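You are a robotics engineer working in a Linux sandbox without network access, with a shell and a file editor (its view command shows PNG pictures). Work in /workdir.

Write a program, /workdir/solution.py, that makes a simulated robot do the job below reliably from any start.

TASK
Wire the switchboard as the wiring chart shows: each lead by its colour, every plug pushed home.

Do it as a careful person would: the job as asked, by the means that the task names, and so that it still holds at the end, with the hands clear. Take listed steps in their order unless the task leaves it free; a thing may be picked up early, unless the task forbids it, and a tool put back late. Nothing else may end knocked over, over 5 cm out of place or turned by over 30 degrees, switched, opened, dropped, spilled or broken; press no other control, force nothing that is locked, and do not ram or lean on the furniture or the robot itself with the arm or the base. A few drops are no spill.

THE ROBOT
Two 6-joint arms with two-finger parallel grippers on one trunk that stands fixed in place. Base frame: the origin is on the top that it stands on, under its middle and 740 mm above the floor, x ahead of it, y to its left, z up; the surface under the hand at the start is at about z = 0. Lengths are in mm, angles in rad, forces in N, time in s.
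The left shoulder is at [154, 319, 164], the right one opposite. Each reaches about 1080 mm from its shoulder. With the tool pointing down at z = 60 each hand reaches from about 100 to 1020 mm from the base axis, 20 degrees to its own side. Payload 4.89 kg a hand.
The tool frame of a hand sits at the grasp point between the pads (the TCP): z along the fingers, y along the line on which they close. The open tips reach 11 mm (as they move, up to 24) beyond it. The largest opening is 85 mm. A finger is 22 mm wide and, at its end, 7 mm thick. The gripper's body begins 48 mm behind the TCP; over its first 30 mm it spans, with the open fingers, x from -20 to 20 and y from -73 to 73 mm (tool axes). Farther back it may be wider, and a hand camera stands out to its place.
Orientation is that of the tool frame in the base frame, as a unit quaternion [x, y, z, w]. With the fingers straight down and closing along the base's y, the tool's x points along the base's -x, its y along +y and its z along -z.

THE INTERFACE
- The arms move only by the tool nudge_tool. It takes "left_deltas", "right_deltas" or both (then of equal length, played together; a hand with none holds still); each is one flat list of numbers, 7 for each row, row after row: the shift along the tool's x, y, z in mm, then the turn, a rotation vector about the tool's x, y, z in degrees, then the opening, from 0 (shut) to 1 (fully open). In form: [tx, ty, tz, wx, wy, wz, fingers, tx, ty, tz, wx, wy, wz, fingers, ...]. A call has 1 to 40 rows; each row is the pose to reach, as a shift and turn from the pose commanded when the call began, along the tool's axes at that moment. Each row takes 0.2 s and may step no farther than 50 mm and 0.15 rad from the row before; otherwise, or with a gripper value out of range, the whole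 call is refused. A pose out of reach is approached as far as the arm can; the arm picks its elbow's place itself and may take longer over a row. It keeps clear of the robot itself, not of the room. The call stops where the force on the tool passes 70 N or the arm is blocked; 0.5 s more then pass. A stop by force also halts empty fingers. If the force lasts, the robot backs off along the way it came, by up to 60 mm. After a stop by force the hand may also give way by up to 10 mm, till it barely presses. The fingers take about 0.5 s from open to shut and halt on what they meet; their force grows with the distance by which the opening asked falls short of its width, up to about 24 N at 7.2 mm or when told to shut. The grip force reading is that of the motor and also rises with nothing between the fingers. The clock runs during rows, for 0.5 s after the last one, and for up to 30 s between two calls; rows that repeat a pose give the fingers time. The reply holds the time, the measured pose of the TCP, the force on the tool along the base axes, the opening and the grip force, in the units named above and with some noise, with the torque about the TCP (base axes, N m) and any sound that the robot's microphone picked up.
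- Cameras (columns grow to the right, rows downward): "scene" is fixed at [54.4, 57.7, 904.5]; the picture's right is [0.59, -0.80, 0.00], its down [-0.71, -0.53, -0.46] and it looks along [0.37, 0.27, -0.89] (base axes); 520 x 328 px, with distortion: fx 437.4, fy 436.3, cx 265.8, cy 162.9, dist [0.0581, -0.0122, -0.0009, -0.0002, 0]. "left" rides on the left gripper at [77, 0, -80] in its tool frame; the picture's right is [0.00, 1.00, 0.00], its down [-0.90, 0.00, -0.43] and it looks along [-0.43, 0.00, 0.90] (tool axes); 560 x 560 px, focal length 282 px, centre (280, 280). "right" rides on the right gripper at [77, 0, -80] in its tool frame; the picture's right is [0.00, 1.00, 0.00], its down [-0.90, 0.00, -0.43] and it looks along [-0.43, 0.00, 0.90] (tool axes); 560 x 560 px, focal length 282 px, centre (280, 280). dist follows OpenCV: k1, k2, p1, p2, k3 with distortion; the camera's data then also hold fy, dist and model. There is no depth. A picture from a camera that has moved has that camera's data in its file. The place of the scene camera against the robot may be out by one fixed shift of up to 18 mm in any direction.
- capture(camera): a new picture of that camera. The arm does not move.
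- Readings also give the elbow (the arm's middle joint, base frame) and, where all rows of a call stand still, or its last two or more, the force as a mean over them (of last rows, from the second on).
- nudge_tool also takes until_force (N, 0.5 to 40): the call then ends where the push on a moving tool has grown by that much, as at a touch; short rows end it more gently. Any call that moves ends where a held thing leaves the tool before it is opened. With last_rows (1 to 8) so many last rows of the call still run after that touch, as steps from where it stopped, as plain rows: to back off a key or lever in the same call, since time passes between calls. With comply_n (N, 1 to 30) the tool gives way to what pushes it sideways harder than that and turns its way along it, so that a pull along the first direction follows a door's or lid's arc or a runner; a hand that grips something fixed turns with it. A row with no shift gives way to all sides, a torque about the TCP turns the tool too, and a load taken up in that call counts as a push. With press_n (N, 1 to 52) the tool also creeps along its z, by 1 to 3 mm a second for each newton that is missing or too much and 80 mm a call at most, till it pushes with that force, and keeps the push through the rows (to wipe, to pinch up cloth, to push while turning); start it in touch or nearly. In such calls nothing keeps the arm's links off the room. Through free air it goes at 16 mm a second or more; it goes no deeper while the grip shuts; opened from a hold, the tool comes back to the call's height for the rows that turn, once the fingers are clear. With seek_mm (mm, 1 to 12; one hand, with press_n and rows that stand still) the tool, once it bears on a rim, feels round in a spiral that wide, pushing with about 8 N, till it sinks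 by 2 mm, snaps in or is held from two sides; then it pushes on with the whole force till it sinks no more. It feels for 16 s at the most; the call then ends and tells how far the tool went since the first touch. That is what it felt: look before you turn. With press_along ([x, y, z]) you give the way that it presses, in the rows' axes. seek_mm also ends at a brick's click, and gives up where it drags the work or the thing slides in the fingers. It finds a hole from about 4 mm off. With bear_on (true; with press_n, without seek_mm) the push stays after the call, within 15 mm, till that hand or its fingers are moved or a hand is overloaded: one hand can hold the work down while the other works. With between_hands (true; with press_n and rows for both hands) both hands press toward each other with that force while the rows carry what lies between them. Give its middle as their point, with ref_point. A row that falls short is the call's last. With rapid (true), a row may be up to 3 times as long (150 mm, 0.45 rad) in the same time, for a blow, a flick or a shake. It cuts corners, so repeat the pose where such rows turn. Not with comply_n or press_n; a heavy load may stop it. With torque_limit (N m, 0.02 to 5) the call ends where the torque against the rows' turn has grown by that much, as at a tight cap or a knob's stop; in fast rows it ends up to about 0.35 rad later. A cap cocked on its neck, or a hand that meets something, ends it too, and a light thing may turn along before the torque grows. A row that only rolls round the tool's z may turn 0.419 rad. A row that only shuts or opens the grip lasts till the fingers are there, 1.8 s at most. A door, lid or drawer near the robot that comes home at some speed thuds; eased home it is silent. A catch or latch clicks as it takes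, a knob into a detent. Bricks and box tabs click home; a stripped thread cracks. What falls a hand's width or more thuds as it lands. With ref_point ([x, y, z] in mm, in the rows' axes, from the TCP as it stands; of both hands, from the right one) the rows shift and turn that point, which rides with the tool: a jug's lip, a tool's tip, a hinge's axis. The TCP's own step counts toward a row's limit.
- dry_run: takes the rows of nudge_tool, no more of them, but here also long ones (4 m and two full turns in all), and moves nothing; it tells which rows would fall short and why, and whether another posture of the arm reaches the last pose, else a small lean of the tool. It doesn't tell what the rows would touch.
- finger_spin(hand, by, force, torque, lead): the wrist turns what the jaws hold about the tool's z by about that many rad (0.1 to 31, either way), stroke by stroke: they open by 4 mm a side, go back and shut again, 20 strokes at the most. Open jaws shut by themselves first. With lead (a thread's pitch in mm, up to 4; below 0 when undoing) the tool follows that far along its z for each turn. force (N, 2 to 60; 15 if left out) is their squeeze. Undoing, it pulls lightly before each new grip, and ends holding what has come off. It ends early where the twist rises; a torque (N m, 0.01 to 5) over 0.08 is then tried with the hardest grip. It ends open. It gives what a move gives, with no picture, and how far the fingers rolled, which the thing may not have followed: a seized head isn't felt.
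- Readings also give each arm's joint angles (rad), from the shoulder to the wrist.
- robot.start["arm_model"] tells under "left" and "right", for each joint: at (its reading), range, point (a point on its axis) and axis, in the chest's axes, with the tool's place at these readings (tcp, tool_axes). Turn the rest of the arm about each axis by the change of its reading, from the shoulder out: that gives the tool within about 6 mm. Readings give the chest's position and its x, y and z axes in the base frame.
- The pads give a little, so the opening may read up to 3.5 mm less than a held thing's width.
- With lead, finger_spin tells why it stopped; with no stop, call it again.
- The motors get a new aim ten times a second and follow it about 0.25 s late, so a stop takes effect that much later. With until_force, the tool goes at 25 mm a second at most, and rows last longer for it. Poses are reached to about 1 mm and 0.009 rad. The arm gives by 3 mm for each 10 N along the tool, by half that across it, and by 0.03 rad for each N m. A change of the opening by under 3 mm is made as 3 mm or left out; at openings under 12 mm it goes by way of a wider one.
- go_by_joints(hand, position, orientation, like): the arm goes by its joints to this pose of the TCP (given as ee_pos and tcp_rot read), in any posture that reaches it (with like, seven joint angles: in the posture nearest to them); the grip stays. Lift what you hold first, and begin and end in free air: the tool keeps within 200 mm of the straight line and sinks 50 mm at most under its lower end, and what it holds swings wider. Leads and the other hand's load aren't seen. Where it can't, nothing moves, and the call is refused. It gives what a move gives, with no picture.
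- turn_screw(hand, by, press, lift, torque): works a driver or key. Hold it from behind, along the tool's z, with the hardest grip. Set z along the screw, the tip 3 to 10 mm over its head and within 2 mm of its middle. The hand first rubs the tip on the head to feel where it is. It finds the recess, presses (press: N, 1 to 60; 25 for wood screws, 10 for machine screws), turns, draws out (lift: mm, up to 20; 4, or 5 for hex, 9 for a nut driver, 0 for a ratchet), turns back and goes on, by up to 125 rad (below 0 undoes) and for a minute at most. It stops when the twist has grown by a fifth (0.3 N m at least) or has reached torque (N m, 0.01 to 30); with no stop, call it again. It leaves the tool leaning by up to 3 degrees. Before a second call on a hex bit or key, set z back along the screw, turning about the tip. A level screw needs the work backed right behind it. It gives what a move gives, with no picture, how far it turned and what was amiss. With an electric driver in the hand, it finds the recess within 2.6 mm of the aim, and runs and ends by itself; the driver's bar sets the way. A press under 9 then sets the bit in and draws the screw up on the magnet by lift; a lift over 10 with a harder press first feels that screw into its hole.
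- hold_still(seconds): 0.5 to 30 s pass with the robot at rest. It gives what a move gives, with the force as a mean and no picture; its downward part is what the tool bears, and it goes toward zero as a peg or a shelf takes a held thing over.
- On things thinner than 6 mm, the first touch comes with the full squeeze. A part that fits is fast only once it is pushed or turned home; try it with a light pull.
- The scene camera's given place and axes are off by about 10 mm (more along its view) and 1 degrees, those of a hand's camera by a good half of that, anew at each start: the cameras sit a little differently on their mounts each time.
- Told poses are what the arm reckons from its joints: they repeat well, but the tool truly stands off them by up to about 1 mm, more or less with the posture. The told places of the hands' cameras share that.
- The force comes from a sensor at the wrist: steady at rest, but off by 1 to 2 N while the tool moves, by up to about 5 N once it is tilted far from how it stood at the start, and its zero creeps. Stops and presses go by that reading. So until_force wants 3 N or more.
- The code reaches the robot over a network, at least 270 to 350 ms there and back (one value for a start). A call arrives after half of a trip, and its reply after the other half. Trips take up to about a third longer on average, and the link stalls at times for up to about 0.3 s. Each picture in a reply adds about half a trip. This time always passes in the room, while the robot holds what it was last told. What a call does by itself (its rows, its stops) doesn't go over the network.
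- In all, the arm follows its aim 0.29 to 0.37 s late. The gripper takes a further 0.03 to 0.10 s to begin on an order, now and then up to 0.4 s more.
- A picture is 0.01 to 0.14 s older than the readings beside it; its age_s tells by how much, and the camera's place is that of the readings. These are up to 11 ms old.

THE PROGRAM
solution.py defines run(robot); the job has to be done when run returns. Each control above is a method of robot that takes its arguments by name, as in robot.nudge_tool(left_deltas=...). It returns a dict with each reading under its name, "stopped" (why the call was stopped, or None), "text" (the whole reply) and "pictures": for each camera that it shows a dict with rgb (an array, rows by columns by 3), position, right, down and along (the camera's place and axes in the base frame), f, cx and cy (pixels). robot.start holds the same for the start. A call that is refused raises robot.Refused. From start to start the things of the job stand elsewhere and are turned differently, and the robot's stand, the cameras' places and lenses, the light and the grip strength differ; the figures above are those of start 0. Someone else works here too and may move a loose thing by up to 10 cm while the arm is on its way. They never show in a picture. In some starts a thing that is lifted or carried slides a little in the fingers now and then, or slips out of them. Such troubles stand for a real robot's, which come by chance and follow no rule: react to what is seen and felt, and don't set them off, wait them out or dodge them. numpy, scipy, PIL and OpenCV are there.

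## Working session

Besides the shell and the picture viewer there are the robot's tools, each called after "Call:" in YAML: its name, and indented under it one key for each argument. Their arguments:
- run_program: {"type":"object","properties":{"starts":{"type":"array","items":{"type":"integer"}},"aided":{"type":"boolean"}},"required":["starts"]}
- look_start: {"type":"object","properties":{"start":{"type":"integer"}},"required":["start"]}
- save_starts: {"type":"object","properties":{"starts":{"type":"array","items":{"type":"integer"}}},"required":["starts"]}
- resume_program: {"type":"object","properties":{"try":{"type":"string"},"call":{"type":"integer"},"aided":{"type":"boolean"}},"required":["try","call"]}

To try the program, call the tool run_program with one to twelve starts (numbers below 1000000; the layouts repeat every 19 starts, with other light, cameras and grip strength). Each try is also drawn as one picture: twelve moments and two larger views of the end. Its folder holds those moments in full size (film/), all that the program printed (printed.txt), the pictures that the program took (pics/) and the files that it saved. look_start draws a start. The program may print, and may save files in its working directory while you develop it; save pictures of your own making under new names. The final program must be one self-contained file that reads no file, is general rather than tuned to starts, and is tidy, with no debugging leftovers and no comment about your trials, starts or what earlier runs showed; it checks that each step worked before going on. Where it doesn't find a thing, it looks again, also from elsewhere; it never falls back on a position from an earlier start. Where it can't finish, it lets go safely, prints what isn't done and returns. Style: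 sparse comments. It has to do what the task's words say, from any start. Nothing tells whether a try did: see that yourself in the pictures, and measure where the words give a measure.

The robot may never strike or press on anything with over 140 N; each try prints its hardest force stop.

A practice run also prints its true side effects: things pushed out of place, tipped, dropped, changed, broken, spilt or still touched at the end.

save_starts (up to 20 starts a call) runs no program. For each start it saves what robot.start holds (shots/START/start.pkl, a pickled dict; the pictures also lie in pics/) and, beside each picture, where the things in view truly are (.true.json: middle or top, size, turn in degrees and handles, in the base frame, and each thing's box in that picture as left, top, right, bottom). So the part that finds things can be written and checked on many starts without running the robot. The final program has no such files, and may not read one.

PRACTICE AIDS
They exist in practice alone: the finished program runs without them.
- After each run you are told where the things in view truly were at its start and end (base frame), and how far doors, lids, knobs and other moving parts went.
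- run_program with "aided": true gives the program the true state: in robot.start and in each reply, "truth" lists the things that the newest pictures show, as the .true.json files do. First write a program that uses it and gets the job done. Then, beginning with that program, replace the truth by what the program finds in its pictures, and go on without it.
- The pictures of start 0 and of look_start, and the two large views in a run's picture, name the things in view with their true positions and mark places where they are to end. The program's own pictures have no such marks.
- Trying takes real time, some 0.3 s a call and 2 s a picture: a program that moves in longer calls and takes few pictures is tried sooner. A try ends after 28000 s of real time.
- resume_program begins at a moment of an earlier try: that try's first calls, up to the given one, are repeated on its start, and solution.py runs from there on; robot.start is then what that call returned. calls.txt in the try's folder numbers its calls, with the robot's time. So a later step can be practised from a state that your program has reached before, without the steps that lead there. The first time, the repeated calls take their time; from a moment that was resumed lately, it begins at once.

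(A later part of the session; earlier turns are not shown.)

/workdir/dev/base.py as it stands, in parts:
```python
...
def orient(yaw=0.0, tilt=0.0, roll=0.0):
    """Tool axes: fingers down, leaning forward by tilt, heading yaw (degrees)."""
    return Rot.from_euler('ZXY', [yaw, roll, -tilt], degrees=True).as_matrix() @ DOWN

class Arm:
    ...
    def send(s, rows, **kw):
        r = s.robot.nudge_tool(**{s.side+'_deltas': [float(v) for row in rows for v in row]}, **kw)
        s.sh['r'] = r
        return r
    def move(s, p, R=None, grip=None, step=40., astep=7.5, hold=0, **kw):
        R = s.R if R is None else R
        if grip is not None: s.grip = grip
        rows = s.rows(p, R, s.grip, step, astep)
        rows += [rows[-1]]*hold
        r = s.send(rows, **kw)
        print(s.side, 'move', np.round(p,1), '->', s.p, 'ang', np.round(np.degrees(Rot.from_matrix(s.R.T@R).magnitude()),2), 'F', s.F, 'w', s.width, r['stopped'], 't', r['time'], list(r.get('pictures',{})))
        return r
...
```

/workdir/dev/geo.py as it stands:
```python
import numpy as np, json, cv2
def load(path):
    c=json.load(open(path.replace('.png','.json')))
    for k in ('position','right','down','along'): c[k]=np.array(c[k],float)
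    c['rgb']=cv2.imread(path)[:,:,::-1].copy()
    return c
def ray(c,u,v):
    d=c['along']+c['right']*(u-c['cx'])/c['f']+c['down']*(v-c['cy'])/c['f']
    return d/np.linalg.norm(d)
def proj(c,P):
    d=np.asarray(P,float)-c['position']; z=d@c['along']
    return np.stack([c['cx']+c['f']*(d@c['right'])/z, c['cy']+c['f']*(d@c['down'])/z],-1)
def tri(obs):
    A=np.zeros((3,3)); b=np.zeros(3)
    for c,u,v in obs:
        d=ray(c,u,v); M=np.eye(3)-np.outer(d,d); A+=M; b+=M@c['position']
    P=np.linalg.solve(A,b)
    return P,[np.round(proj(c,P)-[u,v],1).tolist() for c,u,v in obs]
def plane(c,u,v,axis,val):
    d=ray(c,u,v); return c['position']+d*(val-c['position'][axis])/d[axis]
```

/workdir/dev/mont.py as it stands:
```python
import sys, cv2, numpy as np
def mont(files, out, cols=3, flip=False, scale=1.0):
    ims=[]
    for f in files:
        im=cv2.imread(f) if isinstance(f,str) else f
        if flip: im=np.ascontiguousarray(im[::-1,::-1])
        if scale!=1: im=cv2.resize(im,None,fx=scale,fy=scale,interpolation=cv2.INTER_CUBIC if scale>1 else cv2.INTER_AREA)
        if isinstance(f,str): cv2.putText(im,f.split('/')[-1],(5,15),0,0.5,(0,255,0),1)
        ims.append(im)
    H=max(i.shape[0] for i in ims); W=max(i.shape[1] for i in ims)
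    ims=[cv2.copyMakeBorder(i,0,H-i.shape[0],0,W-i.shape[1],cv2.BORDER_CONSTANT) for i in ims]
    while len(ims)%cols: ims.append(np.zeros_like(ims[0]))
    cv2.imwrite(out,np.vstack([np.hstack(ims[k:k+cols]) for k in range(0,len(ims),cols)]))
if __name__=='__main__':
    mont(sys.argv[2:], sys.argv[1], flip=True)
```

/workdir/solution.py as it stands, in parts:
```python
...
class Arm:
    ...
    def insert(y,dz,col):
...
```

View /workdir/v/m1.png

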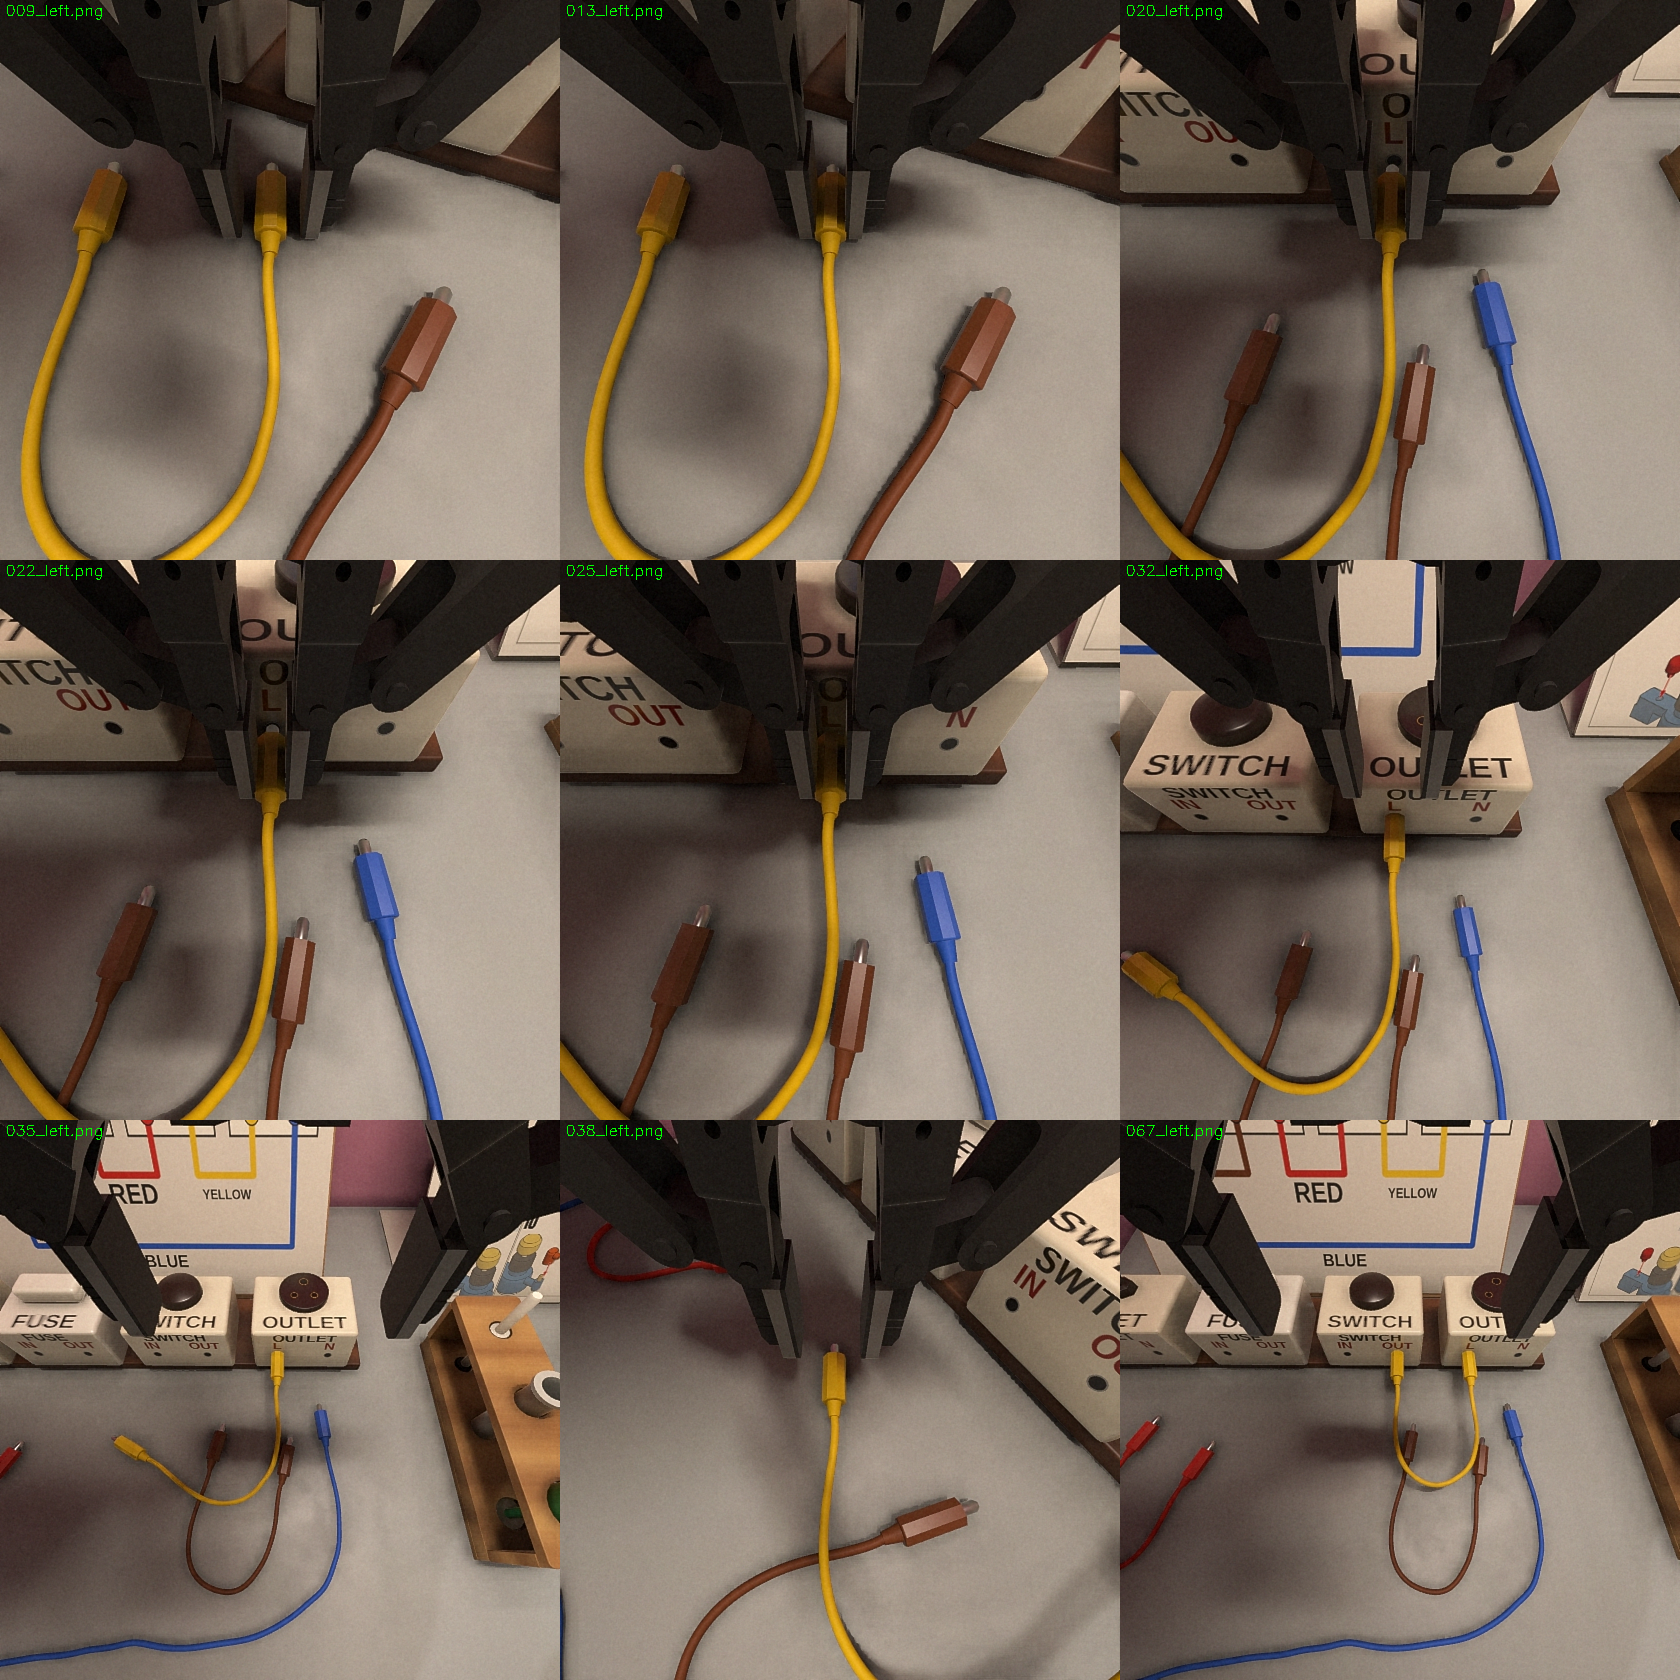

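```bash
cd /workdir
cat dev/base.py > solution.py; cat >> solution.py <<'EOF'

def run(robot):
    sh = {'r': robot.start}
    L, Rr = Arm(robot,'left',sh), Arm(robot,'right',sh)
    def plugs(r,col):
        return [t for t in r['truth'] if t['name']==col+' plug']
    def shot(col='brown',cam='left'):
        r=robot.capture(camera=cam)
        print('   shot',[(t['centre'],t['yaw']+90,t['tilt']) for t in plugs(r,col)])
        return r
    def extra(r):
        print('   ',[l for l in r['text'].split('\n') if not l.startswith(('left_','right_','chest','time','left joints','right joints'))], r['left_finger_force'])
    Rr.move([330,-90,300], orient(90,25))
    def pick(t,col):
        h=t['yaw']+90; a=np.array([np.cos(np.radians(h)),np.sin(np.radians(h)),0]); c=np.array(t['centre'])-3*a
        L.move([c[0],c[1],70], orient(h), grip=0.28)
        L.move([c[0],c[1],26], orient(h))
        r=L.move(L.p, orient(h), grip=0)
        return L.p[2]-6
    L.move([370,260,260], orient()); r=shot()
    for z in (25,56,100,150,200,260):
        line=[]
        for tilt in (10,0,-10,-20,-30):
            lo,hi=150,420
            for k in range(6):
                x=(lo+hi)/2
                d=L.R.T@(np.array([x,420,z])-L.p); w=Rot.from_matrix(L.R.T@orient(0,tilt)).as_rotvec(degrees=True)
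                q=robot.dry_run(left_deltas=[*map(float,d),*map(float,w),0.3])
                if 'every row' in q['text']: hi=x
                else: lo=x
            line.append(round(hi-60))
        print('minradius',z,line)
    t=max(plugs(r,'brown'),key=lambda t:t['centre'][1])
    dz=pick(t,'brown')
    for z in (60,100,140,180,220):
        L.move([340,158,z],orient()); shot(cam='right')
    L.move([350,460,220],orient(),step=25); shot(cam='right')
    for z in (180,140,100,60):
        L.move([350,460,z],orient(),step=15); shot(cam='right')
    y=460
    for dy,dzz,yaw,tilt in ((2,0,0,0),(3,0,0,0),(4,0,0,0),(0,2,0,0),(0,3,0,0),(0,-3,0,0),(0,0,6,0),(0,0,0,6)):
        R=orient(yaw,tilt); tip=np.array([-26,0,dz])
        p=np.array([426,y+dy,36+dzz])-R@tip
        L.move(p,R,step=20); L.move(p,R); shot()
        r=L.move(p+[8,0,0],R,step=0.7,until_force=6); print('   TEST',dy,dzz,yaw,tilt,L.p-p); shot()
        L.move(p,R)
    L.move([400,460,36+dz],orient())
    r=L.move([405,460,36+dz],orient())
    for k in range(12):
        r=L.send([[-1,0,0,0,0,0,0]]); print(L.p,L.F); extra(r); shot()
    for k in range(12):
        r=L.send([[1,0,0,0,0,0,0]]); print(L.p,L.F); extra(r); shot()
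EOF
```

```text
(no output)
```

Call:
run_program:
  starts: [0]
  aided: true

```text
start 0: the program crashed; ended at 100 s after 210 calls; force stops 0; side effects: brown lead a is still touched; picture: runs/006_start0/film.png
truly, at the start (base frame, mm): brown lead middle [267.0, 139.0, 3.0]; brown plug middle [345.0, 158.0, 6.0], turned -101.0 degrees; brown plug middle [331.0, 91.0, 6.0], turned -101.0 degrees; red lead middle [274.0, 415.0, 3.0]; red plug middle [353.0, 418.0, 6.0], turned -113.0 degrees; red plug middle [327.0, 356.0, 6.0], turned -113.0 degrees; yellow lead middle [295.0, 226.0, 3.0]; yellow plug middle [347.0, 286.0, 6.0], turned -66.0 degrees; yellow plug middle [375.0, 224.0, 6.0], turned -66.0 degrees; blue lead middle [215.0, 264.0, 2.0]; blue plug middle [316.0, 502.0, 6.0], turned -84.0 degrees; blue plug middle [367.0, 55.0, 6.0], turned -83.0 degrees; pump plunger middle [430.0, -95.0, 60.0], turned -90.0 degrees; pump barrel middle [360.0, -95.0, 52.0], turned -90.0 degrees; dip tube middle [285.0, -95.0, 57.0], turned -90.0 degrees; starch bottle middle [310.0, -245.0, 64.0], turned -90.0 degrees
truly, at the end (base frame, mm): brown lead middle [277.0, 462.0, 20.0]; brown plug middle [377.0, 447.0, 37.0], turned -90.0 degrees; brown plug middle [272.0, 392.0, 7.0], turned -140.0 degrees; red lead middle [275.0, 416.0, 3.0]; red plug middle [353.0, 419.0, 7.0], turned -114.0 degrees; red plug middle [327.0, 356.0, 7.0], turned -112.0 degrees; yellow lead middle [292.0, 240.0, 3.0]; yellow plug middle [350.0, 289.0, 7.0], turned -79.0 degrees; yellow plug middle [374.0, 224.0, 7.0], turned -77.0 degrees; blue lead middle [215.0, 264.0, 2.0]; blue plug middle [316.0, 502.0, 6.0], turned -84.0 degrees; blue plug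 middle [367.0, 55.0, 6.0], turned -83.0 degrees; dip tube middle [285.0, -95.0, 57.0], turned -90.0 degrees; pump barrel middle [360.0, -95.0, 52.0], turned -90.0 degrees; pump plunger middle [430.0, -95.0, 60.0], turned -90.0 degrees; wiring chart middle [638.0, 255.0, 132.0], turned -90.0 degrees
180.6] ang 0.16 F [-0.1  0.  -0.3] w 12.0 None t 81.2 []
   shot [([342.0, 158.0, 161.0], 0.0, 90), ([311.0, 98.0, 12.0], 262.0, 62)]
left move [340 158 220] -> [339.9 157.6 219.6] ang 0.36 F [ 0.2  0.1 -0.5] w 12.0 None t 82.9 []
   shot [([343.0, 158.0, 200.0], 0.0, 90), ([253.0, 100.0, 21.0], 241.0, 26)]
left move [350 460 220] -> [349.8 459.6 219.8] ang 0.16 F [-0.1 -0.9  0.1] w 12.0 None t 87.1 []
   shot [([352.0, 460.0, 201.0], 0.0, 90), ([272.0, 384.0, 19.0], 229.0, 34)]
left move [350 460 180] -> [350.1 460.9 180.5] ang 0.11 F [0.6 0.2 0.4] w 12.0 None t 89.1 []
   shot [([353.0, 461.0, 161.0], 0.0, 90), ([270.0, 387.0, 18.0], 249.0, 50)]
left move [350 460 140] -> [350.1 459.8 140.1] ang 0.38 F [-0.3  0.6  0.8] w 12.0 None t 91.2 []
   shot [([352.0, 460.0, 121.0], 0.0, 90), ([268.0, 390.0, 15.0], -82.0, 67)]
left move [350 460 100] -> [350.  459.8  99.9] ang 0.28 F [ 0.1 -0.3  0.5] w 12.0 None t 93.3 []
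   shot [([352.0, 460.0, 81.0], 0.0, 90), ([269.0, 394.0, 8.0], -54.0, 91)]
left move [350 460  60] -> [350.1 460.   60. ] ang 0.62 F [ 0.2 -0.1  0.3] w 12.0 None t 95.4 []
   shot [([352.0, 460.0, 41.0], 0.0, 90), ([269.0, 394.0, 7.0], -47.0, 89)]
left move [400.  462.   55.7] -> [372.9 459.9  57.6] ang 0.38 F [-0.1  0.  -0.1] w 12.0 stopped in row 3 (left hand): the arm was blocked (forearm on something outside); the commanded pose is now the measured one t 97.3 []
left move [400.  462.   55.7] -> [375.5 447.   56.6] ang 0.36 F [-0.4  0.1  0.1] w 12.0 stopped in row 1 (left hand): the arm was blocked; the commanded pose is now the measured one t 99.3 []
   shot [([377.0, 447.0, 37.0], 0.0, 90), ([272.0, 392.0, 7.0], -50.0, 90)]
Traceback (most recent call last):
  File "solution.py", line 86, in run
    r=L.move(p+[8,0,0],R,step=0.7,until_force=6); print('   TEST',dy,dzz,yaw,tilt,L.p-p); shot()
  File "solution.py", line 36, in move
    r = s.send(rows, **kw)
  File "solution.py", line 28, in send
    r = s.robot.nudge_tool(**{s.side+'_deltas': [float(v) for row in rows for v in row]}, **kw)
Refused: deltas must be a list of 7 to 280 entries
```

```bash
cd /workdir; cat runs/006*/printed.txt | grep -v '^    \[\]' | cut -c1-150 | sed 's/left move//' | awk '!/None t/ || NR<0'; P=runs/006_start0/pics; F=($(ls $P/*_right.png)); python3 dev/mont.py v/m1.png ${F[@]:2:9}
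```

```text
   shot [([345.0, 158.0, 6.0], -11.0, 90), ([331.0, 91.0, 6.0], -11.0, 90)]
minradius 25 [301, 250, 200, 153, 124]
minradius 56 [280, 221, 170, 149, 124]
minradius 100 [238, 200, 170, 153, 136]
minradius 150 [242, 204, 170, 153, 141]
minradius 200 [246, 204, 166, 149, 132]
minradius 260 [242, 200, 158, 115, 94]
   shot [([343.0, 158.0, 41.0], 0.0, 90), ([331.0, 88.0, 7.0], -11.0, 90)]
   shot [([342.0, 159.0, 80.0], 0.0, 90), ([331.0, 86.0, 7.0], -14.0, 90)]
   shot [([342.0, 158.0, 121.0], 0.0, 90), ([331.0, 86.0, 11.0], -46.0, 70)]
   shot [([342.0, 158.0, 161.0], 0.0, 90), ([311.0, 98.0, 12.0], 262.0, 62)]
   shot [([343.0, 158.0, 200.0], 0.0, 90), ([253.0, 100.0, 21.0], 241.0, 26)]
   shot [([352.0, 460.0, 201.0], 0.0, 90), ([272.0, 384.0, 19.0], 229.0, 34)]
   shot [([353.0, 461.0, 161.0], 0.0, 90), ([270.0, 387.0, 18.0], 249.0, 50)]
   shot [([352.0, 460.0, 121.0], 0.0, 90), ([268.0, 390.0, 15.0], -82.0, 67)]
   shot [([352.0, 460.0, 81.0], 0.0, 90), ([269.0, 394.0, 8.0], -54.0, 91)]
   shot [([352.0, 460.0, 41.0], 0.0, 90), ([269.0, 394.0, 7.0], -47.0, 89)]
 [400.  462.   55.7] -> [372.9 459.9  57.6] ang 0.38 F [-0.1  0.  -0.1] w 12.0 stopped in row 3 (left hand): the arm was blocked (forearm on 
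 [400.  462.   55.7] -> [375.5 447.   56.6] ang 0.36 F [-0.4  0.1  0.1] w 12.0 stopped in row 1 (left hand): the arm was blocked; the command
   shot [([377.0, 447.0, 37.0], 0.0, 90), ([272.0, 392.0, 7.0], -50.0, 90)]
Traceback (most recent call last):
  File "solution.py", line 86, in run
    r=L.move(p+[8,0,0],R,step=0.7,until_force=6); print('   TEST',dy,dzz,yaw,tilt,L.p-p); shot()
  File "solution.py", line 36, in move
    r = s.send(rows, **kw)
  File "solution.py", line 28, in send
    r = s.robot.nudge_tool(**{s.side+'_deltas': [float(v) for row in rows for v in row]}, **kw)
Refused: deltas must be a list of 7 to 280 entries
```

View /workdir/v/m1.png

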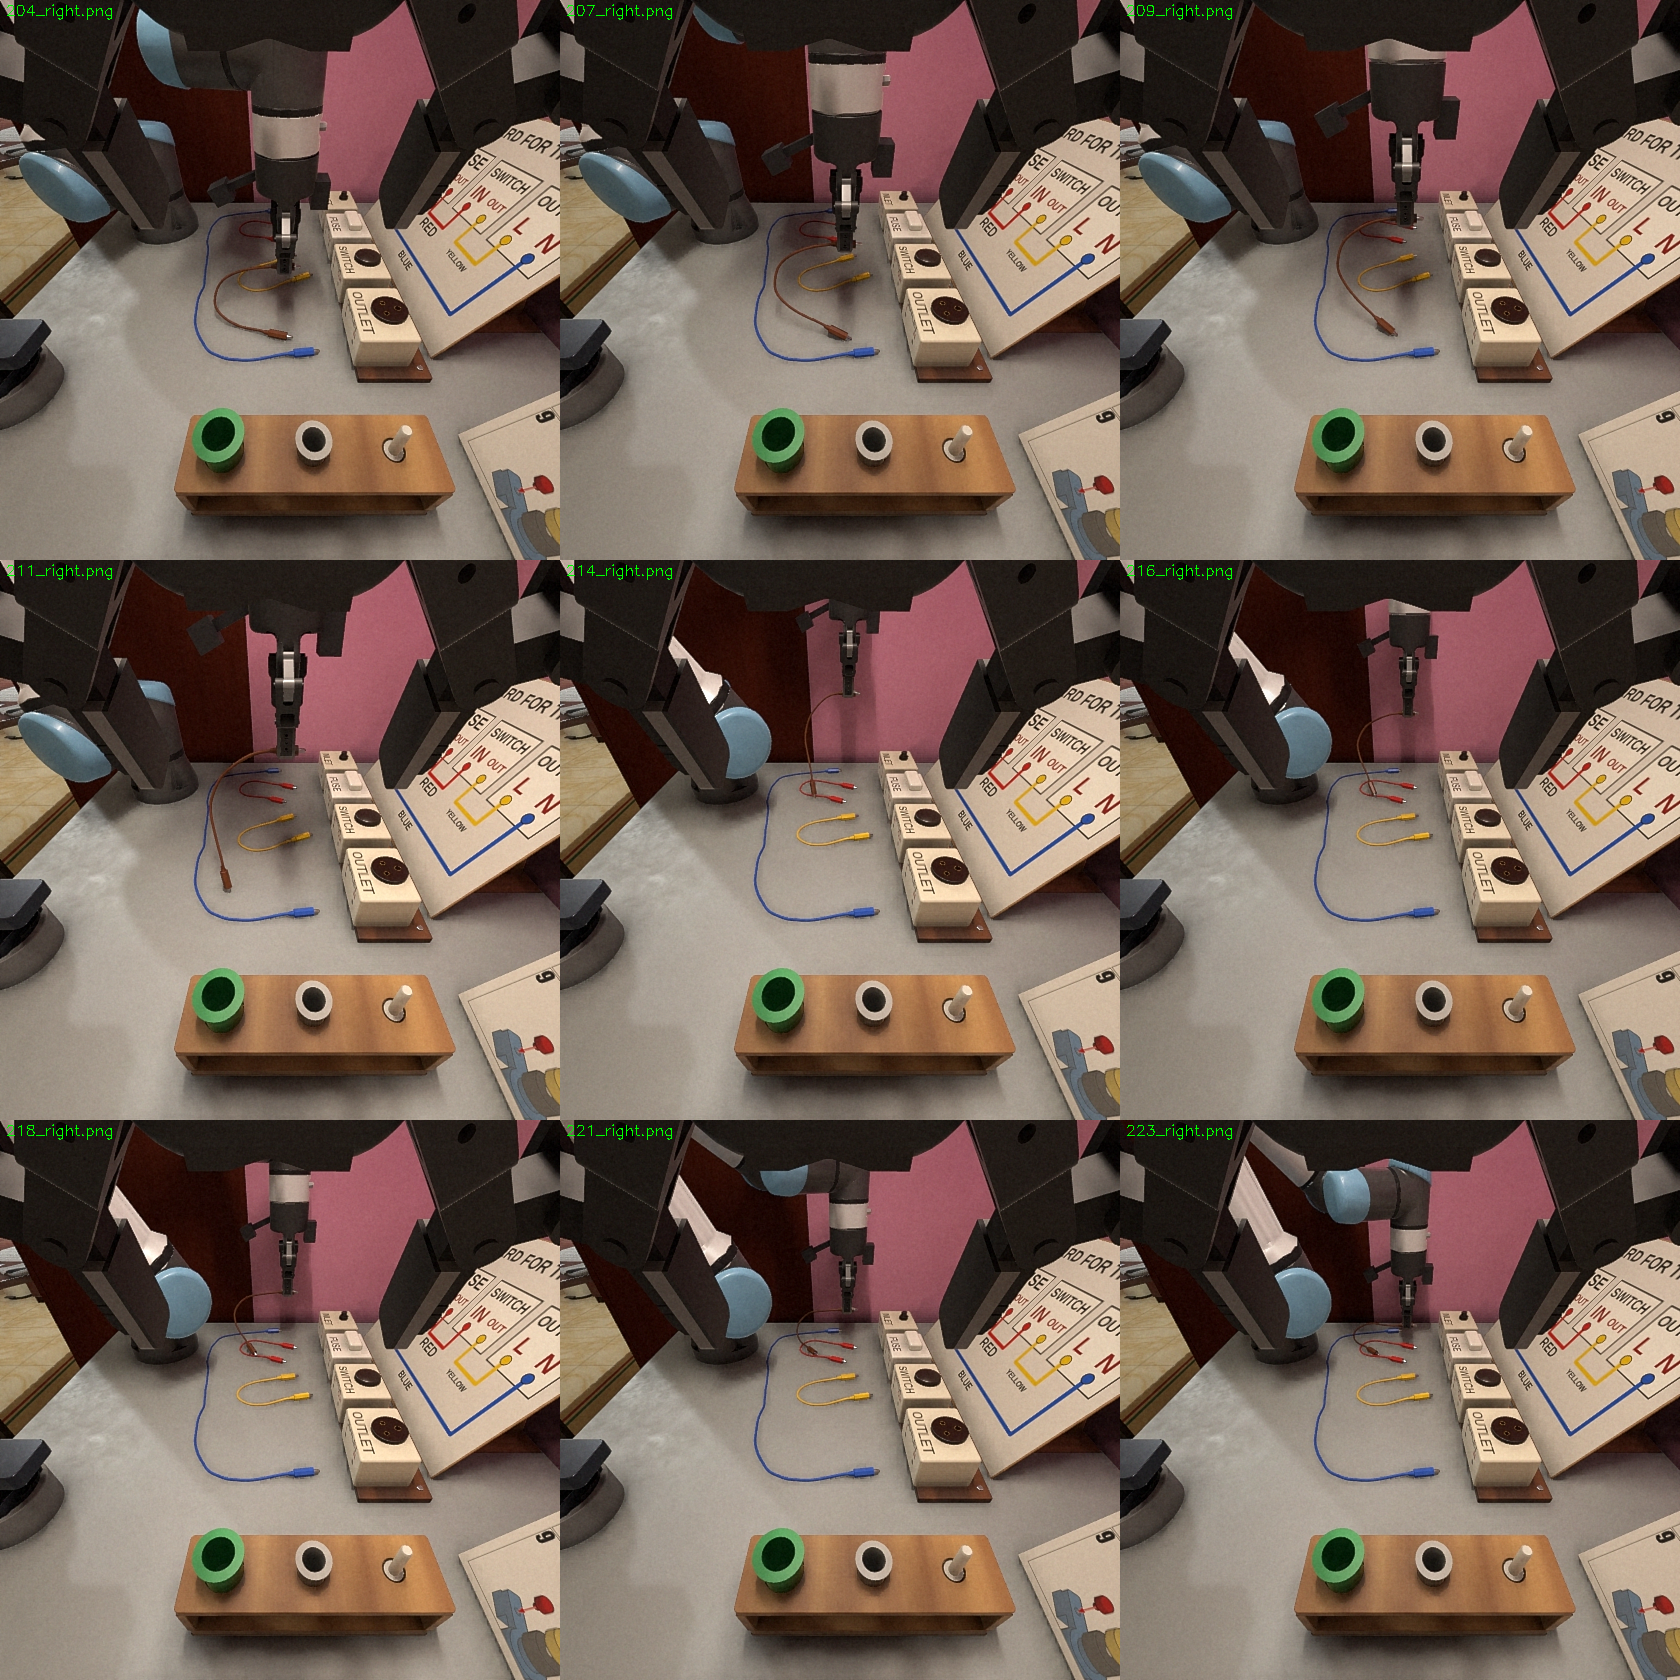

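```bash
cd /workdir; cat > dev/kin.py <<'EOF'
import numpy as np, pickle
from scipy.spatial.transform import Rotation as Rot
from scipy.optimize import least_squares
S=pickle.load(open('/workdir/shots/0/start.pkl','rb'))
DOWN = np.diag([-1.0, 1.0, -1.0])
def orient(yaw=0.0, tilt=0.0, roll=0.0):
    return Rot.from_euler('ZXY', [yaw, roll, -tilt], degrees=True).as_matrix() @ DOWN
def fk(side,q):
    m=S['arm_model'][side]; R=np.eye(3); t=np.zeros(3); pts=[]; axs=[]
    for j in range(7):
        p=np.array(m['point'][j]); a=np.array(m['axis'][j])
        pts.append(R@p+t+[0,0,164]); axs.append(R@a)
        Q=Rot.from_rotvec(a*(q[j]-m['at'][j])).as_matrix()
        t=t+R@(p-Q@p); R=R@Q
    return R@np.array(m['tcp'])+t+[0,0,164], R@np.array(m['tool_axes']).T, np.array(pts), np.array(axs)
def ik(side,p,R,q0=None):
    m=S['arm_model'][side]; q0=np.array(m['at']) if q0 is None else q0
    def f(q):
        P,Q,_,_=fk(side,q); return np.r_[P-p,200*Rot.from_matrix(Q.T@R).as_rotvec(),q[2]]
    lo=np.array(m['range'])[:,0]-1e-6; hi=np.array(m['range'])[:,1]+1e-6
    s=least_squares(f,q0,bounds=(lo,hi)); return s.x,np.linalg.norm(s.fun)
EOF
python3 - <<'EOF'
import sys; sys.path.insert(0,'dev')
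from kin import *
from geo import *
np.set_printoptions(precision=1,suppress=True,linewidth=200)
for p,t in (([373,460,57],0),([350,460,60],0),([350,460,220],0),([309,468,326],0),([414,460,56],0),([414,460,56],15),([414,410,56],0),([395,519,26],0),([313,502,26],0)):
    q,e=ik('left',np.array(p,float),orient(0,t)); P,Q,pts,axs=fk('left',q); print(p,t,q,pts[3:].round().tolist())
for x,y in ((414,410),(414,460),(395,519),(311,490),(250,500),(200,450)):
  for z,t,r in ((56,0,0),(56,15,0),(56,30,0),(26,0,0),(26,30,0),(56,0,45),(56,0,20)):
    q,e=ik('right',np.array([x,y,z],float),orient(0,t,r)); print(x,y,z,t,r,'err',round(e),'elbow',round(q[3],2),end=' | ')
  print()
def cal(c):
    c=dict(c); M=np.stack([c['right'],c['down'],c['along']],1)
    c['position']=c['position']+M@[-3.635,-1.221,9.]; M=M@Rot.from_rotvec([-0.47,-0.06,-0.46],degrees=True).as_matrix()
    c['right'],c['down'],c['along']=M.T; c['cx']=c['cy']=279.5; return c
c=cal(load('shots/0/pics/000_left.png'))
for uv in ((378,2),(360,164),(330,415),(290,416)): print(uv,plane(c,*uv,2,0))
for uv in ((360,164),(559,213)): print(uv,[plane(c,*uv,1,y) for y in (575,590,610)])
c=load('runs/006_start0/pics/111_right.png'); print(c['position'])
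cv2.imwrite('v/m1.png',cv2.resize(cv2.convertScaleAbs(c['rgb'][::-1,::-1,::-1][0:230,160:390],alpha=2.0),None,fx=4,fy=4,interpolation=cv2.INTER_CUBIC))
EOF
```

```text
[373, 460, 57] 0 [-0.6 -0.2  0.   2.6  2.4  1.6 -0.6] [[-10.0, 367.0, 580.0], [221.0, 514.0, 299.0], [289.0, 406.0, 299.0], [373.0, 460.0, 199.0]]
[350, 460, 60] 0 [-0.6 -0.3 -0.   2.6  2.3  1.6 -0.6] [[-39.0, 342.0, 570.0], [195.0, 506.0, 302.0], [268.0, 403.0, 302.0], [350.0, 460.0, 202.0]]
[350, 460, 220] 0 [-0.6 -0.6 -0.   2.3  1.7  1.6 -0.6] [[-122.0, 284.0, 523.0], [195.0, 506.0, 462.0], [268.0, 403.0, 462.0], [350.0, 460.0, 362.0]]
[309, 468, 326] 0 [-0.7 -0.7  0.   2.1  1.4  1.6 -0.7] [[-133.0, 232.0, 493.0], [149.0, 493.0, 568.0], [236.0, 400.0, 568.0], [309.0, 468.0, 468.0]]
[414, 460, 56] 0 [-0.5 -0.1  0.   2.5  2.4  1.6 -0.5] [[34.0, 398.0, 588.0], [265.0, 524.0, 298.0], [326.0, 412.0, 298.0], [414.0, 460.0, 198.0]]
[414, 460, 56] 15 [-0.6 -0.2  0.   2.7  2.7  1.4 -0.6] [[7.0, 375.0, 583.0], [199.0, 508.0, 268.0], [271.0, 404.0, 268.0], [377.0, 460.0, 193.0]]
[414, 410, 56] 0 [-0.4 -0.1  0.   2.5  2.4  1.6 -0.4] [[28.0, 401.0, 587.0], [276.0, 494.0, 298.0], [320.0, 375.0, 298.0], [414.0, 410.0, 198.0]]
[395, 519, 26] 0 [-0.7 -0.  -0.   2.5  2.5  1.6 -0.7] [[63.0, 413.0, 589.0], [237.0, 555.0, 268.0], [317.0, 456.0, 268.0], [395.0, 519.0, 168.0]]
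[313, 502, 26] 0 [-0.8 -0.3 -0.   2.7  2.5  1.6 -0.8] [[-13.0, 328.0, 573.0], [152.0, 512.0, 268.0], [246.0, 427.0, 268.0], [313.0, 502.0, 168.0]]
414 410 56 0 0 err 0 elbow 0.36 | 414 410 56 15 0 err 0 elbow 0.62 | 414 410 56 30 0 err 0 elbow 0.76 | 414 410 26 0 0 err 0 elbow 0.42 | 414 410 26 30 0 err 0 elbow 0.78 | 414 410 56 0 45 err 0 elbow 1.27 | 414 410 56 0 20 err 0 elbow 0.95 | 
414 460 56 0 0 err 20 elbow 0.03 | 414 460 56 15 0 err 6 elbow 0.03 | 414 460 56 30 0 err 0 elbow 0.32 | 414 460 26 0 0 err 18 elbow 0.03 | 414 460 26 30 0 err 0 elbow 0.35 | 414 460 56 0 45 err 0 elbow 1.07 | 414 460 56 0 20 err 0 elbow 0.67 | 
395 519 56 0 0 err 51 elbow 0.03 | 395 519 56 15 0 err 38 elbow 0.03 | 395 519 56 30 0 err 28 elbow 0.03 | 395 519 26 0 0 err 49 elbow 0.03 | 395 519 26 30 0 err 27 elbow 0.03 | 395 519 56 0 45 err 0 elbow 0.81 | 395 519 56 0 20 err 2 elbow 0.03 | 
311 490 56 0 0 err 17 elbow 0.03 | 311 490 56 15 0 err 7 elbow 0.03 | 311 490 56 30 0 err 0 elbow 0.13 | 311 490 26 0 0 err 15 elbow 0.03 | 311 490 26 30 0 err 0 elbow 0.21 | 311 490 56 0 45 err 0 elbow 1.11 | 311 490 56 0 20 err 0 elbow 0.72 | 
250 500 56 0 0 err 15 elbow 0.03 | 250 500 56 15 0 err 7 elbow 0.03 | 250 500 56 30 0 err 1 elbow 0.03 | 250 500 26 0 0 err 12 elbow 0.03 | 250 500 26 30 0 err 0 elbow 0.11 | 250 500 56 0 45 err 0 elbow 1.14 | 250 500 56 0 20 err 0 elbow 0.76 | 
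200 450 56 0 0 err 0 elbow 0.58 | 200 450 56 15 0 err 0 elbow 0.66 | 200 450 56 30 0 err 0 elbow 0.71 | 200 450 26 0 0 err 0 elbow 0.62 | 200 450 26 30 0 err 0 elbow 0.73 | 200 450 56 0 45 err 0 elbow 1.39 | 200 450 56 0 20 err 0 elbow 1.09 | 
(378, 2) [102.1 567.8   0. ]
(360, 164) [260.9 570.1   0. ]
(330, 415) [738.7 572.6   0. ]
(290, 416) [742.5 490.6   0. ]
(360, 164) [array([262.2, 575. , -18.6]), array([265.9, 590. , -75.4]), array([ 270.9,  610. , -151.1])]
(559, 213) [array([259.2, 575. , 286.2]), array([262.5, 590. , 271. ]), array([267. , 610. , 250.8])]Traceback (most recent call last):
  File "<stdin>", line 18, in <module>
  File "/workdir/dev/geo.py", line 3, in load
    c=json.load(open(path.replace('.png','.json')))
                ~~~~^^^^^^^^^^^^^^^^^^^^^^^^^^^^^^
FileNotFoundError: [Errno 2] No such file or directory: 'runs/006_start0/pics/111_right.json'
```

View /workdir/runs/006_start0/film.png

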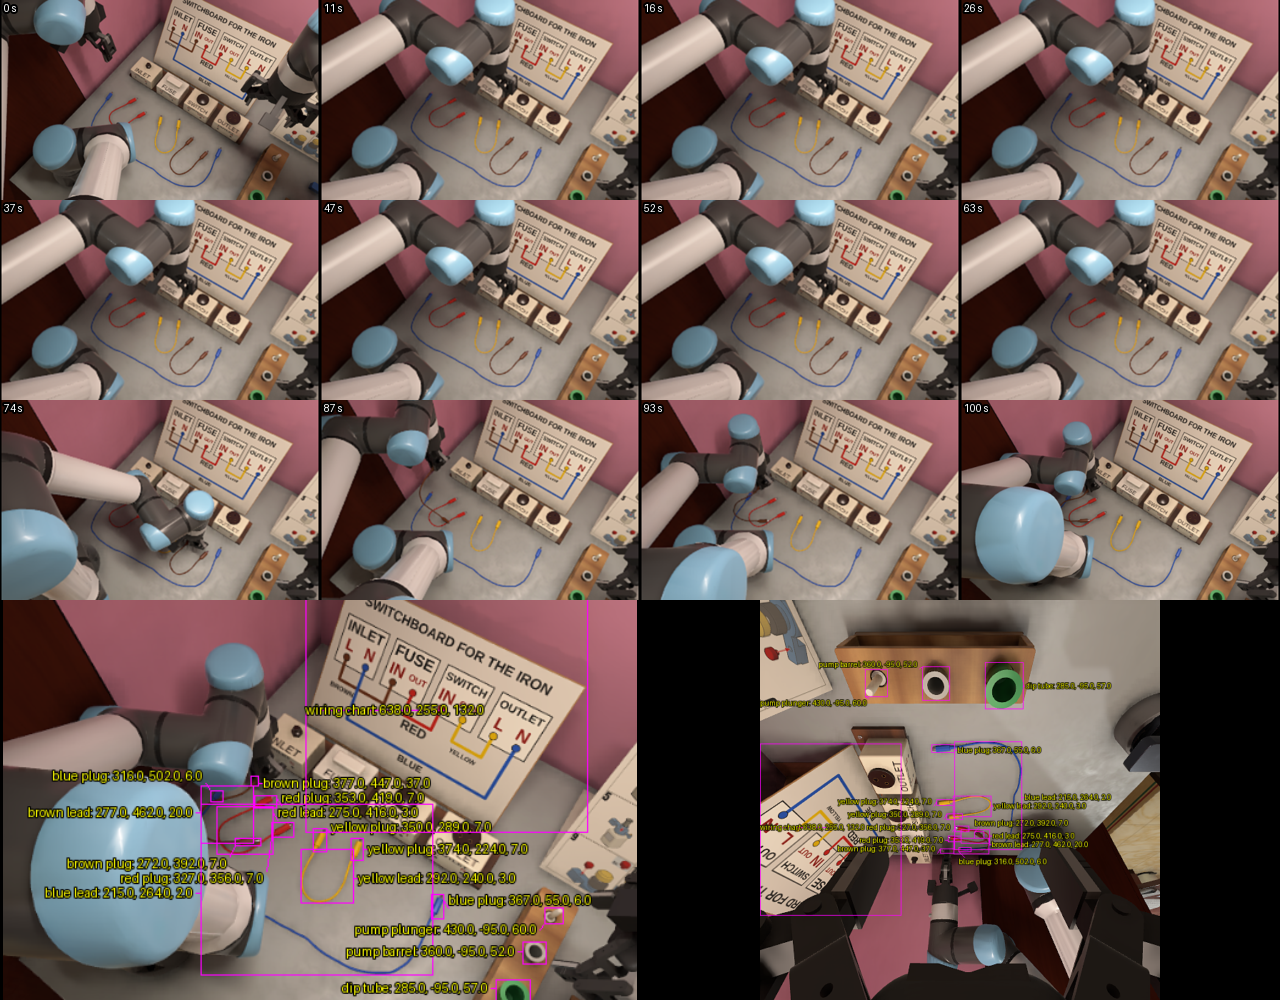

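```bash
cd /workdir
cat dev/base.py > solution.py; cat >> solution.py <<'EOF'

def run(robot):
    sh = {'r': robot.start}
    L, Rr = Arm(robot,'left',sh), Arm(robot,'right',sh)
    def plugs(r,col):
        return [t for t in r['truth'] if t['name']==col+' plug']
    def shot(col='yellow',cam='left'):
        r=robot.capture(camera=cam)
        print('   shot',[(t['centre'],t['yaw']+90,t['tilt']) for t in plugs(r,col)])
        return r
    def extra(r):
        print('   ',[l[:60] for l in r['text'].split('\n') if not l.startswith(('left_','right_','chest','time','left joints','right joints'))], r['left_finger_force'])
    Rr.move([330,-90,300], orient(90,25))
    def pick(t,col,tilt=0,roll=0):
        h=t['yaw']+90; a=np.array([np.cos(np.radians(h)),np.sin(np.radians(h)),0]); c=np.array(t['centre'])-3*a
        R=orient(h,tilt,roll); p=c-R[:,2]*20
        L.move(p+[0,0,60], R, grip=0.22); shot(col)
        L.move(p+[0,0,10], R)
        L.move(p+[0,0,-3], R, step=1.5, until_force=3); shot(col)
        r=L.move(L.p+[0,0,0.5], R, grip=0); extra(r); shot(col)
        return L.p[2]-6
    L.move([370,260,260], orient()); r=shot()
    t=max(plugs(r,'blue'),key=lambda t:t['centre'][1])
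    pick(t,'blue',5,18)
    L.move(L.p+[0,0,40]); shot('blue'); shot('blue','right')
    for y in (460,):
        R=orient(0,5,12); p=np.array([426,y,36])-R@[-26,0,20]
        L.move(p-[20,0,0],R); shot('blue');L.move(p,R); shot('blue')
    L.move([380,460,60],orient(0,0,12)); L.move([380,460,30],orient(0,0,12)); L.move(L.p,grip=0.28,hold=2); L.move(L.p+[0,0,100]); shot('blue')
    L.move([370,260,160], orient()); r=shot()
    t=min(plugs(r,'yellow'),key=lambda t:t['centre'][1])
    dz=pick(t,'yellow')
    L.move(L.p+[0,0,40]); L.move([385,170,60],orient())
    y=170
    for dy,dzz,yaw,tilt in ((2,0,0,0),(3,0,0,0),(4,0,0,0),(0,2,0,0),(0,3,0,0),(0,-3,0,0),(0,0,6,0),(0,0,0,6)):
        R=orient(yaw,tilt); tip=np.array([-26,0,dz])
        p=np.array([426,y+dy,36+dzz])-R@tip
        L.move(p,R,step=20); L.move(p,R); shot()
        r=L.move(p+[8,0,0],R,step=0.7,until_force=6); print('   TEST',dy,dzz,yaw,tilt,L.p-p); shot()
        L.move(p,R)
    L.move([400,y,36+dz],orient())
    r=L.move([404,y,36+dz],orient())
    for k in range(18):
        r=L.send([[-1,0,0,0,0,0,0]]); print(L.p,L.F); extra(r); shot()
    for k in range(16):
        r=L.send([[1,0,0,0,0,0,0]]); print(L.p,L.F); extra(r); shot()
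    L.move(L.p,grip=0.28,hold=2);L.move(L.p+[0,0,100])
EOF
```

```text
(no output)
```

Call:
run_program:
  starts: [12]
  aided: true

```text
start 12: the program ran to its end; ended at 172 s after 153 calls; force stops 0; side effects: none; picture: runs/007_start12/film.png
truly, at the start (base frame, mm): brown lead middle [231.0, 122.0, 5.0]; brown plug middle [278.0, 184.0, 6.0], turned -63.0 degrees; brown plug middle [312.0, 128.0, 6.0], turned -63.0 degrees; red lead middle [283.0, 387.0, 3.0]; red plug middle [361.0, 386.0, 6.0], turned -115.0 degrees; red plug middle [339.0, 335.0, 6.0], turned -109.0 degrees; yellow lead middle [295.0, 226.0, 3.0]; yellow plug middle [367.0, 249.0, 6.0], turned -91.0 degrees; yellow plug middle [366.0, 181.0, 6.0], turned -91.0 degrees; blue lead middle [233.0, 310.0, 3.0]; blue plug middle [397.0, 519.0, 6.0], turned -93.0 degrees; blue plug middle [335.0, 68.0, 6.0], turned -101.0 degrees; pump barrel middle [360.0, -95.0, 52.0], turned -90.0 degrees; pump plunger middle [430.0, -95.0, 60.0], turned -90.0 degrees; dip tube middle [285.0, -95.0, 57.0], turned -90.0 degrees; wiring chart middle [638.0, 255.0, 132.0], turned -90.0 degrees
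truly, at the end (base frame, mm): brown lead middle [231.0, 122.0, 5.0]; brown plug middle [279.0, 182.0, 7.0], turned -65.0 degrees; brown plug middle [312.0, 128.0, 6.0], turned -63.0 degrees; red lead middle [283.0, 387.0, 3.0]; red plug middle [361.0, 386.0, 6.0], turned -115.0 degrees; red plug middle [339.0, 335.0, 6.0], turned -109.0 degrees; yellow lead middle [323.0, 200.0, 9.0]; yellow plug middle [383.0, 254.0, 7.0], turned -67.0 degrees; yellow plug middle [404.0, 167.0, 7.0], turned -81.0 degrees; blue lead middle [225.0, 304.0, 3.0]; blue plug middle [383.0, 464.0, 6.0], turned -111.0 degrees; blue plug middle [335.0, 68.0, 7.0], turned -101.0 degrees; dip tube middle [285.0, -95.0, 57.0], turned -90.0 degrees; pump barrel middle [360.0, -95.0, 52.0], turned -90.0 degrees; wiring chart middle [638.0, 255.0, 132.0], turned -90.0 degrees; pump plunger middle [430.0, -95.0, 60.0], turned -90.0 degrees
), ([417.0, 170.0, 36.0], 0.0, 89)]
[415.1 170.8  54.5] [-16.3   3.8   4.7]
    [] 32.8
   shot [([381.0, 255.0, 7.0], 24.0, 90), ([417.0, 170.0, 36.0], 0.0, 89)]
[415.1 170.8  54.5] [-20.    3.3   5.2]
    [] 33.0
   shot [([381.0, 255.0, 7.0], 24.0, 90), ([417.0, 170.0, 36.0], 0.0, 89)]
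[415.1 170.8  54.5] [-19.9   3.4   5.4]
    [] 33.2
   shot [([381.0, 255.0, 7.0], 24.0, 90), ([417.0, 170.0, 36.0], 0.0, 89)]
[415.1 170.8  54.5] [-16.7   3.7   4.4]
    [] 33.0
   shot [([381.0, 255.0, 7.0], 24.0, 90), ([417.0, 170.0, 36.0], 0.0, 89)]
[415.  170.8  54.4] [-13.5   4.3   3.7]
    [] 32.9
   shot [([381.0, 255.0, 7.0], 24.0, 90), ([417.0, 170.0, 36.0], 0.0, 90)]
[415.  170.8  54.3] [-9.4  1.9  2.4]
    [] 32.3
   shot [([381.0, 255.0, 7.0], 24.0, 90), ([417.0, 170.0, 36.0], 0.0, 90)]
[415.  170.8  54.3] [-6.2  2.4  1.8]
    [] 33.6
   shot [([381.0, 255.0, 7.0], 24.0, 90), ([417.0, 170.0, 36.0], 0.0, 90)]
[414.9 170.8  54.3] [-3.4  3.   0.8]
    [] 32.6
   shot [([382.0, 255.0, 7.0], 24.0, 90), ([417.0, 170.0, 36.0], 0.0, 90)]
[414.9 170.8  54.2] [-0.5  3.7  0.1]
    [] 32.5
   shot [([382.0, 255.0, 7.0], 24.0, 90), ([417.0, 170.0, 36.0], 0.0, 90)]
[414.8 170.7  54.2] [ 2.4  4.3 -0.7]
    [] 32.4
   shot [([382.0, 255.0, 7.0], 24.0, 90), ([417.0, 170.0, 36.0], 0.0, 90)]
[414.7 170.8  54.1] [ 6.1  1.9 -1.7]
    [] 32.6
   shot [([382.0, 255.0, 7.0], 24.0, 90), ([417.0, 170.0, 36.0], 0.0, 90)]
[414.2 170.7  54.1] [ 8.1  2.6 -2.4]
    [] 32.7
   shot [([382.0, 255.0, 7.0], 24.0, 90), ([416.0, 170.0, 36.0], 0.0, 91)]
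[413.2 170.7  54.3] [ 8.2  3.2 -2.5]
    [] 32.5
   shot [([382.0, 255.0, 7.0], 24.0, 90), ([415.0, 170.0, 36.0], 0.0, 91)]
[412.9 170.7  54.3] [ 7.9  2.4 -2.6]
    [] 32.5
   shot [([382.0, 255.0, 7.0], 24.0, 90), ([415.0, 170.0, 36.0], 0.0, 91)]
[411.5 170.7  54.2] [ 8.3  2.6 -2.3]
    [] 33.1
   shot [([382.0, 255.0, 7.0], 24.0, 90), ([413.0, 170.0, 36.0], 0.0, 91)]
[408.5 170.6  54.3] [ 2.1  3.  -0.1]
    [] 33.2
   shot [([382.0, 255.0, 7.0], 24.0, 90), ([410.0, 170.0, 36.0], 0.0, 90)]
[406.3 170.7  54.4] [-0.5  2.5  0.3]
    ['heard: pop'] 33.0
   shot [([382.0, 255.0, 7.0], 24.0, 90), ([408.0, 170.0, 36.0], 0.0, 90)]
[406.3 170.7  54.4] [-0.5  2.2  0.5]
    [] 32.6
   shot [([382.0, 255.0, 7.0], 24.0, 90), ([408.0, 170.0, 36.0], 0.0, 90)]
left move [406.3 170.7  54.4] -> [405.6 170.2  54.4] ang 0.11 F [0.5 0.1 0.2] w 23.7 None t 169.9 []
left move [405.6 170.2 154.4] -> [405.2 170.3 154.3] ang 0.16 F [ 0.4 -0.2 -0.1] w 23.7 None t 171.5 []
```

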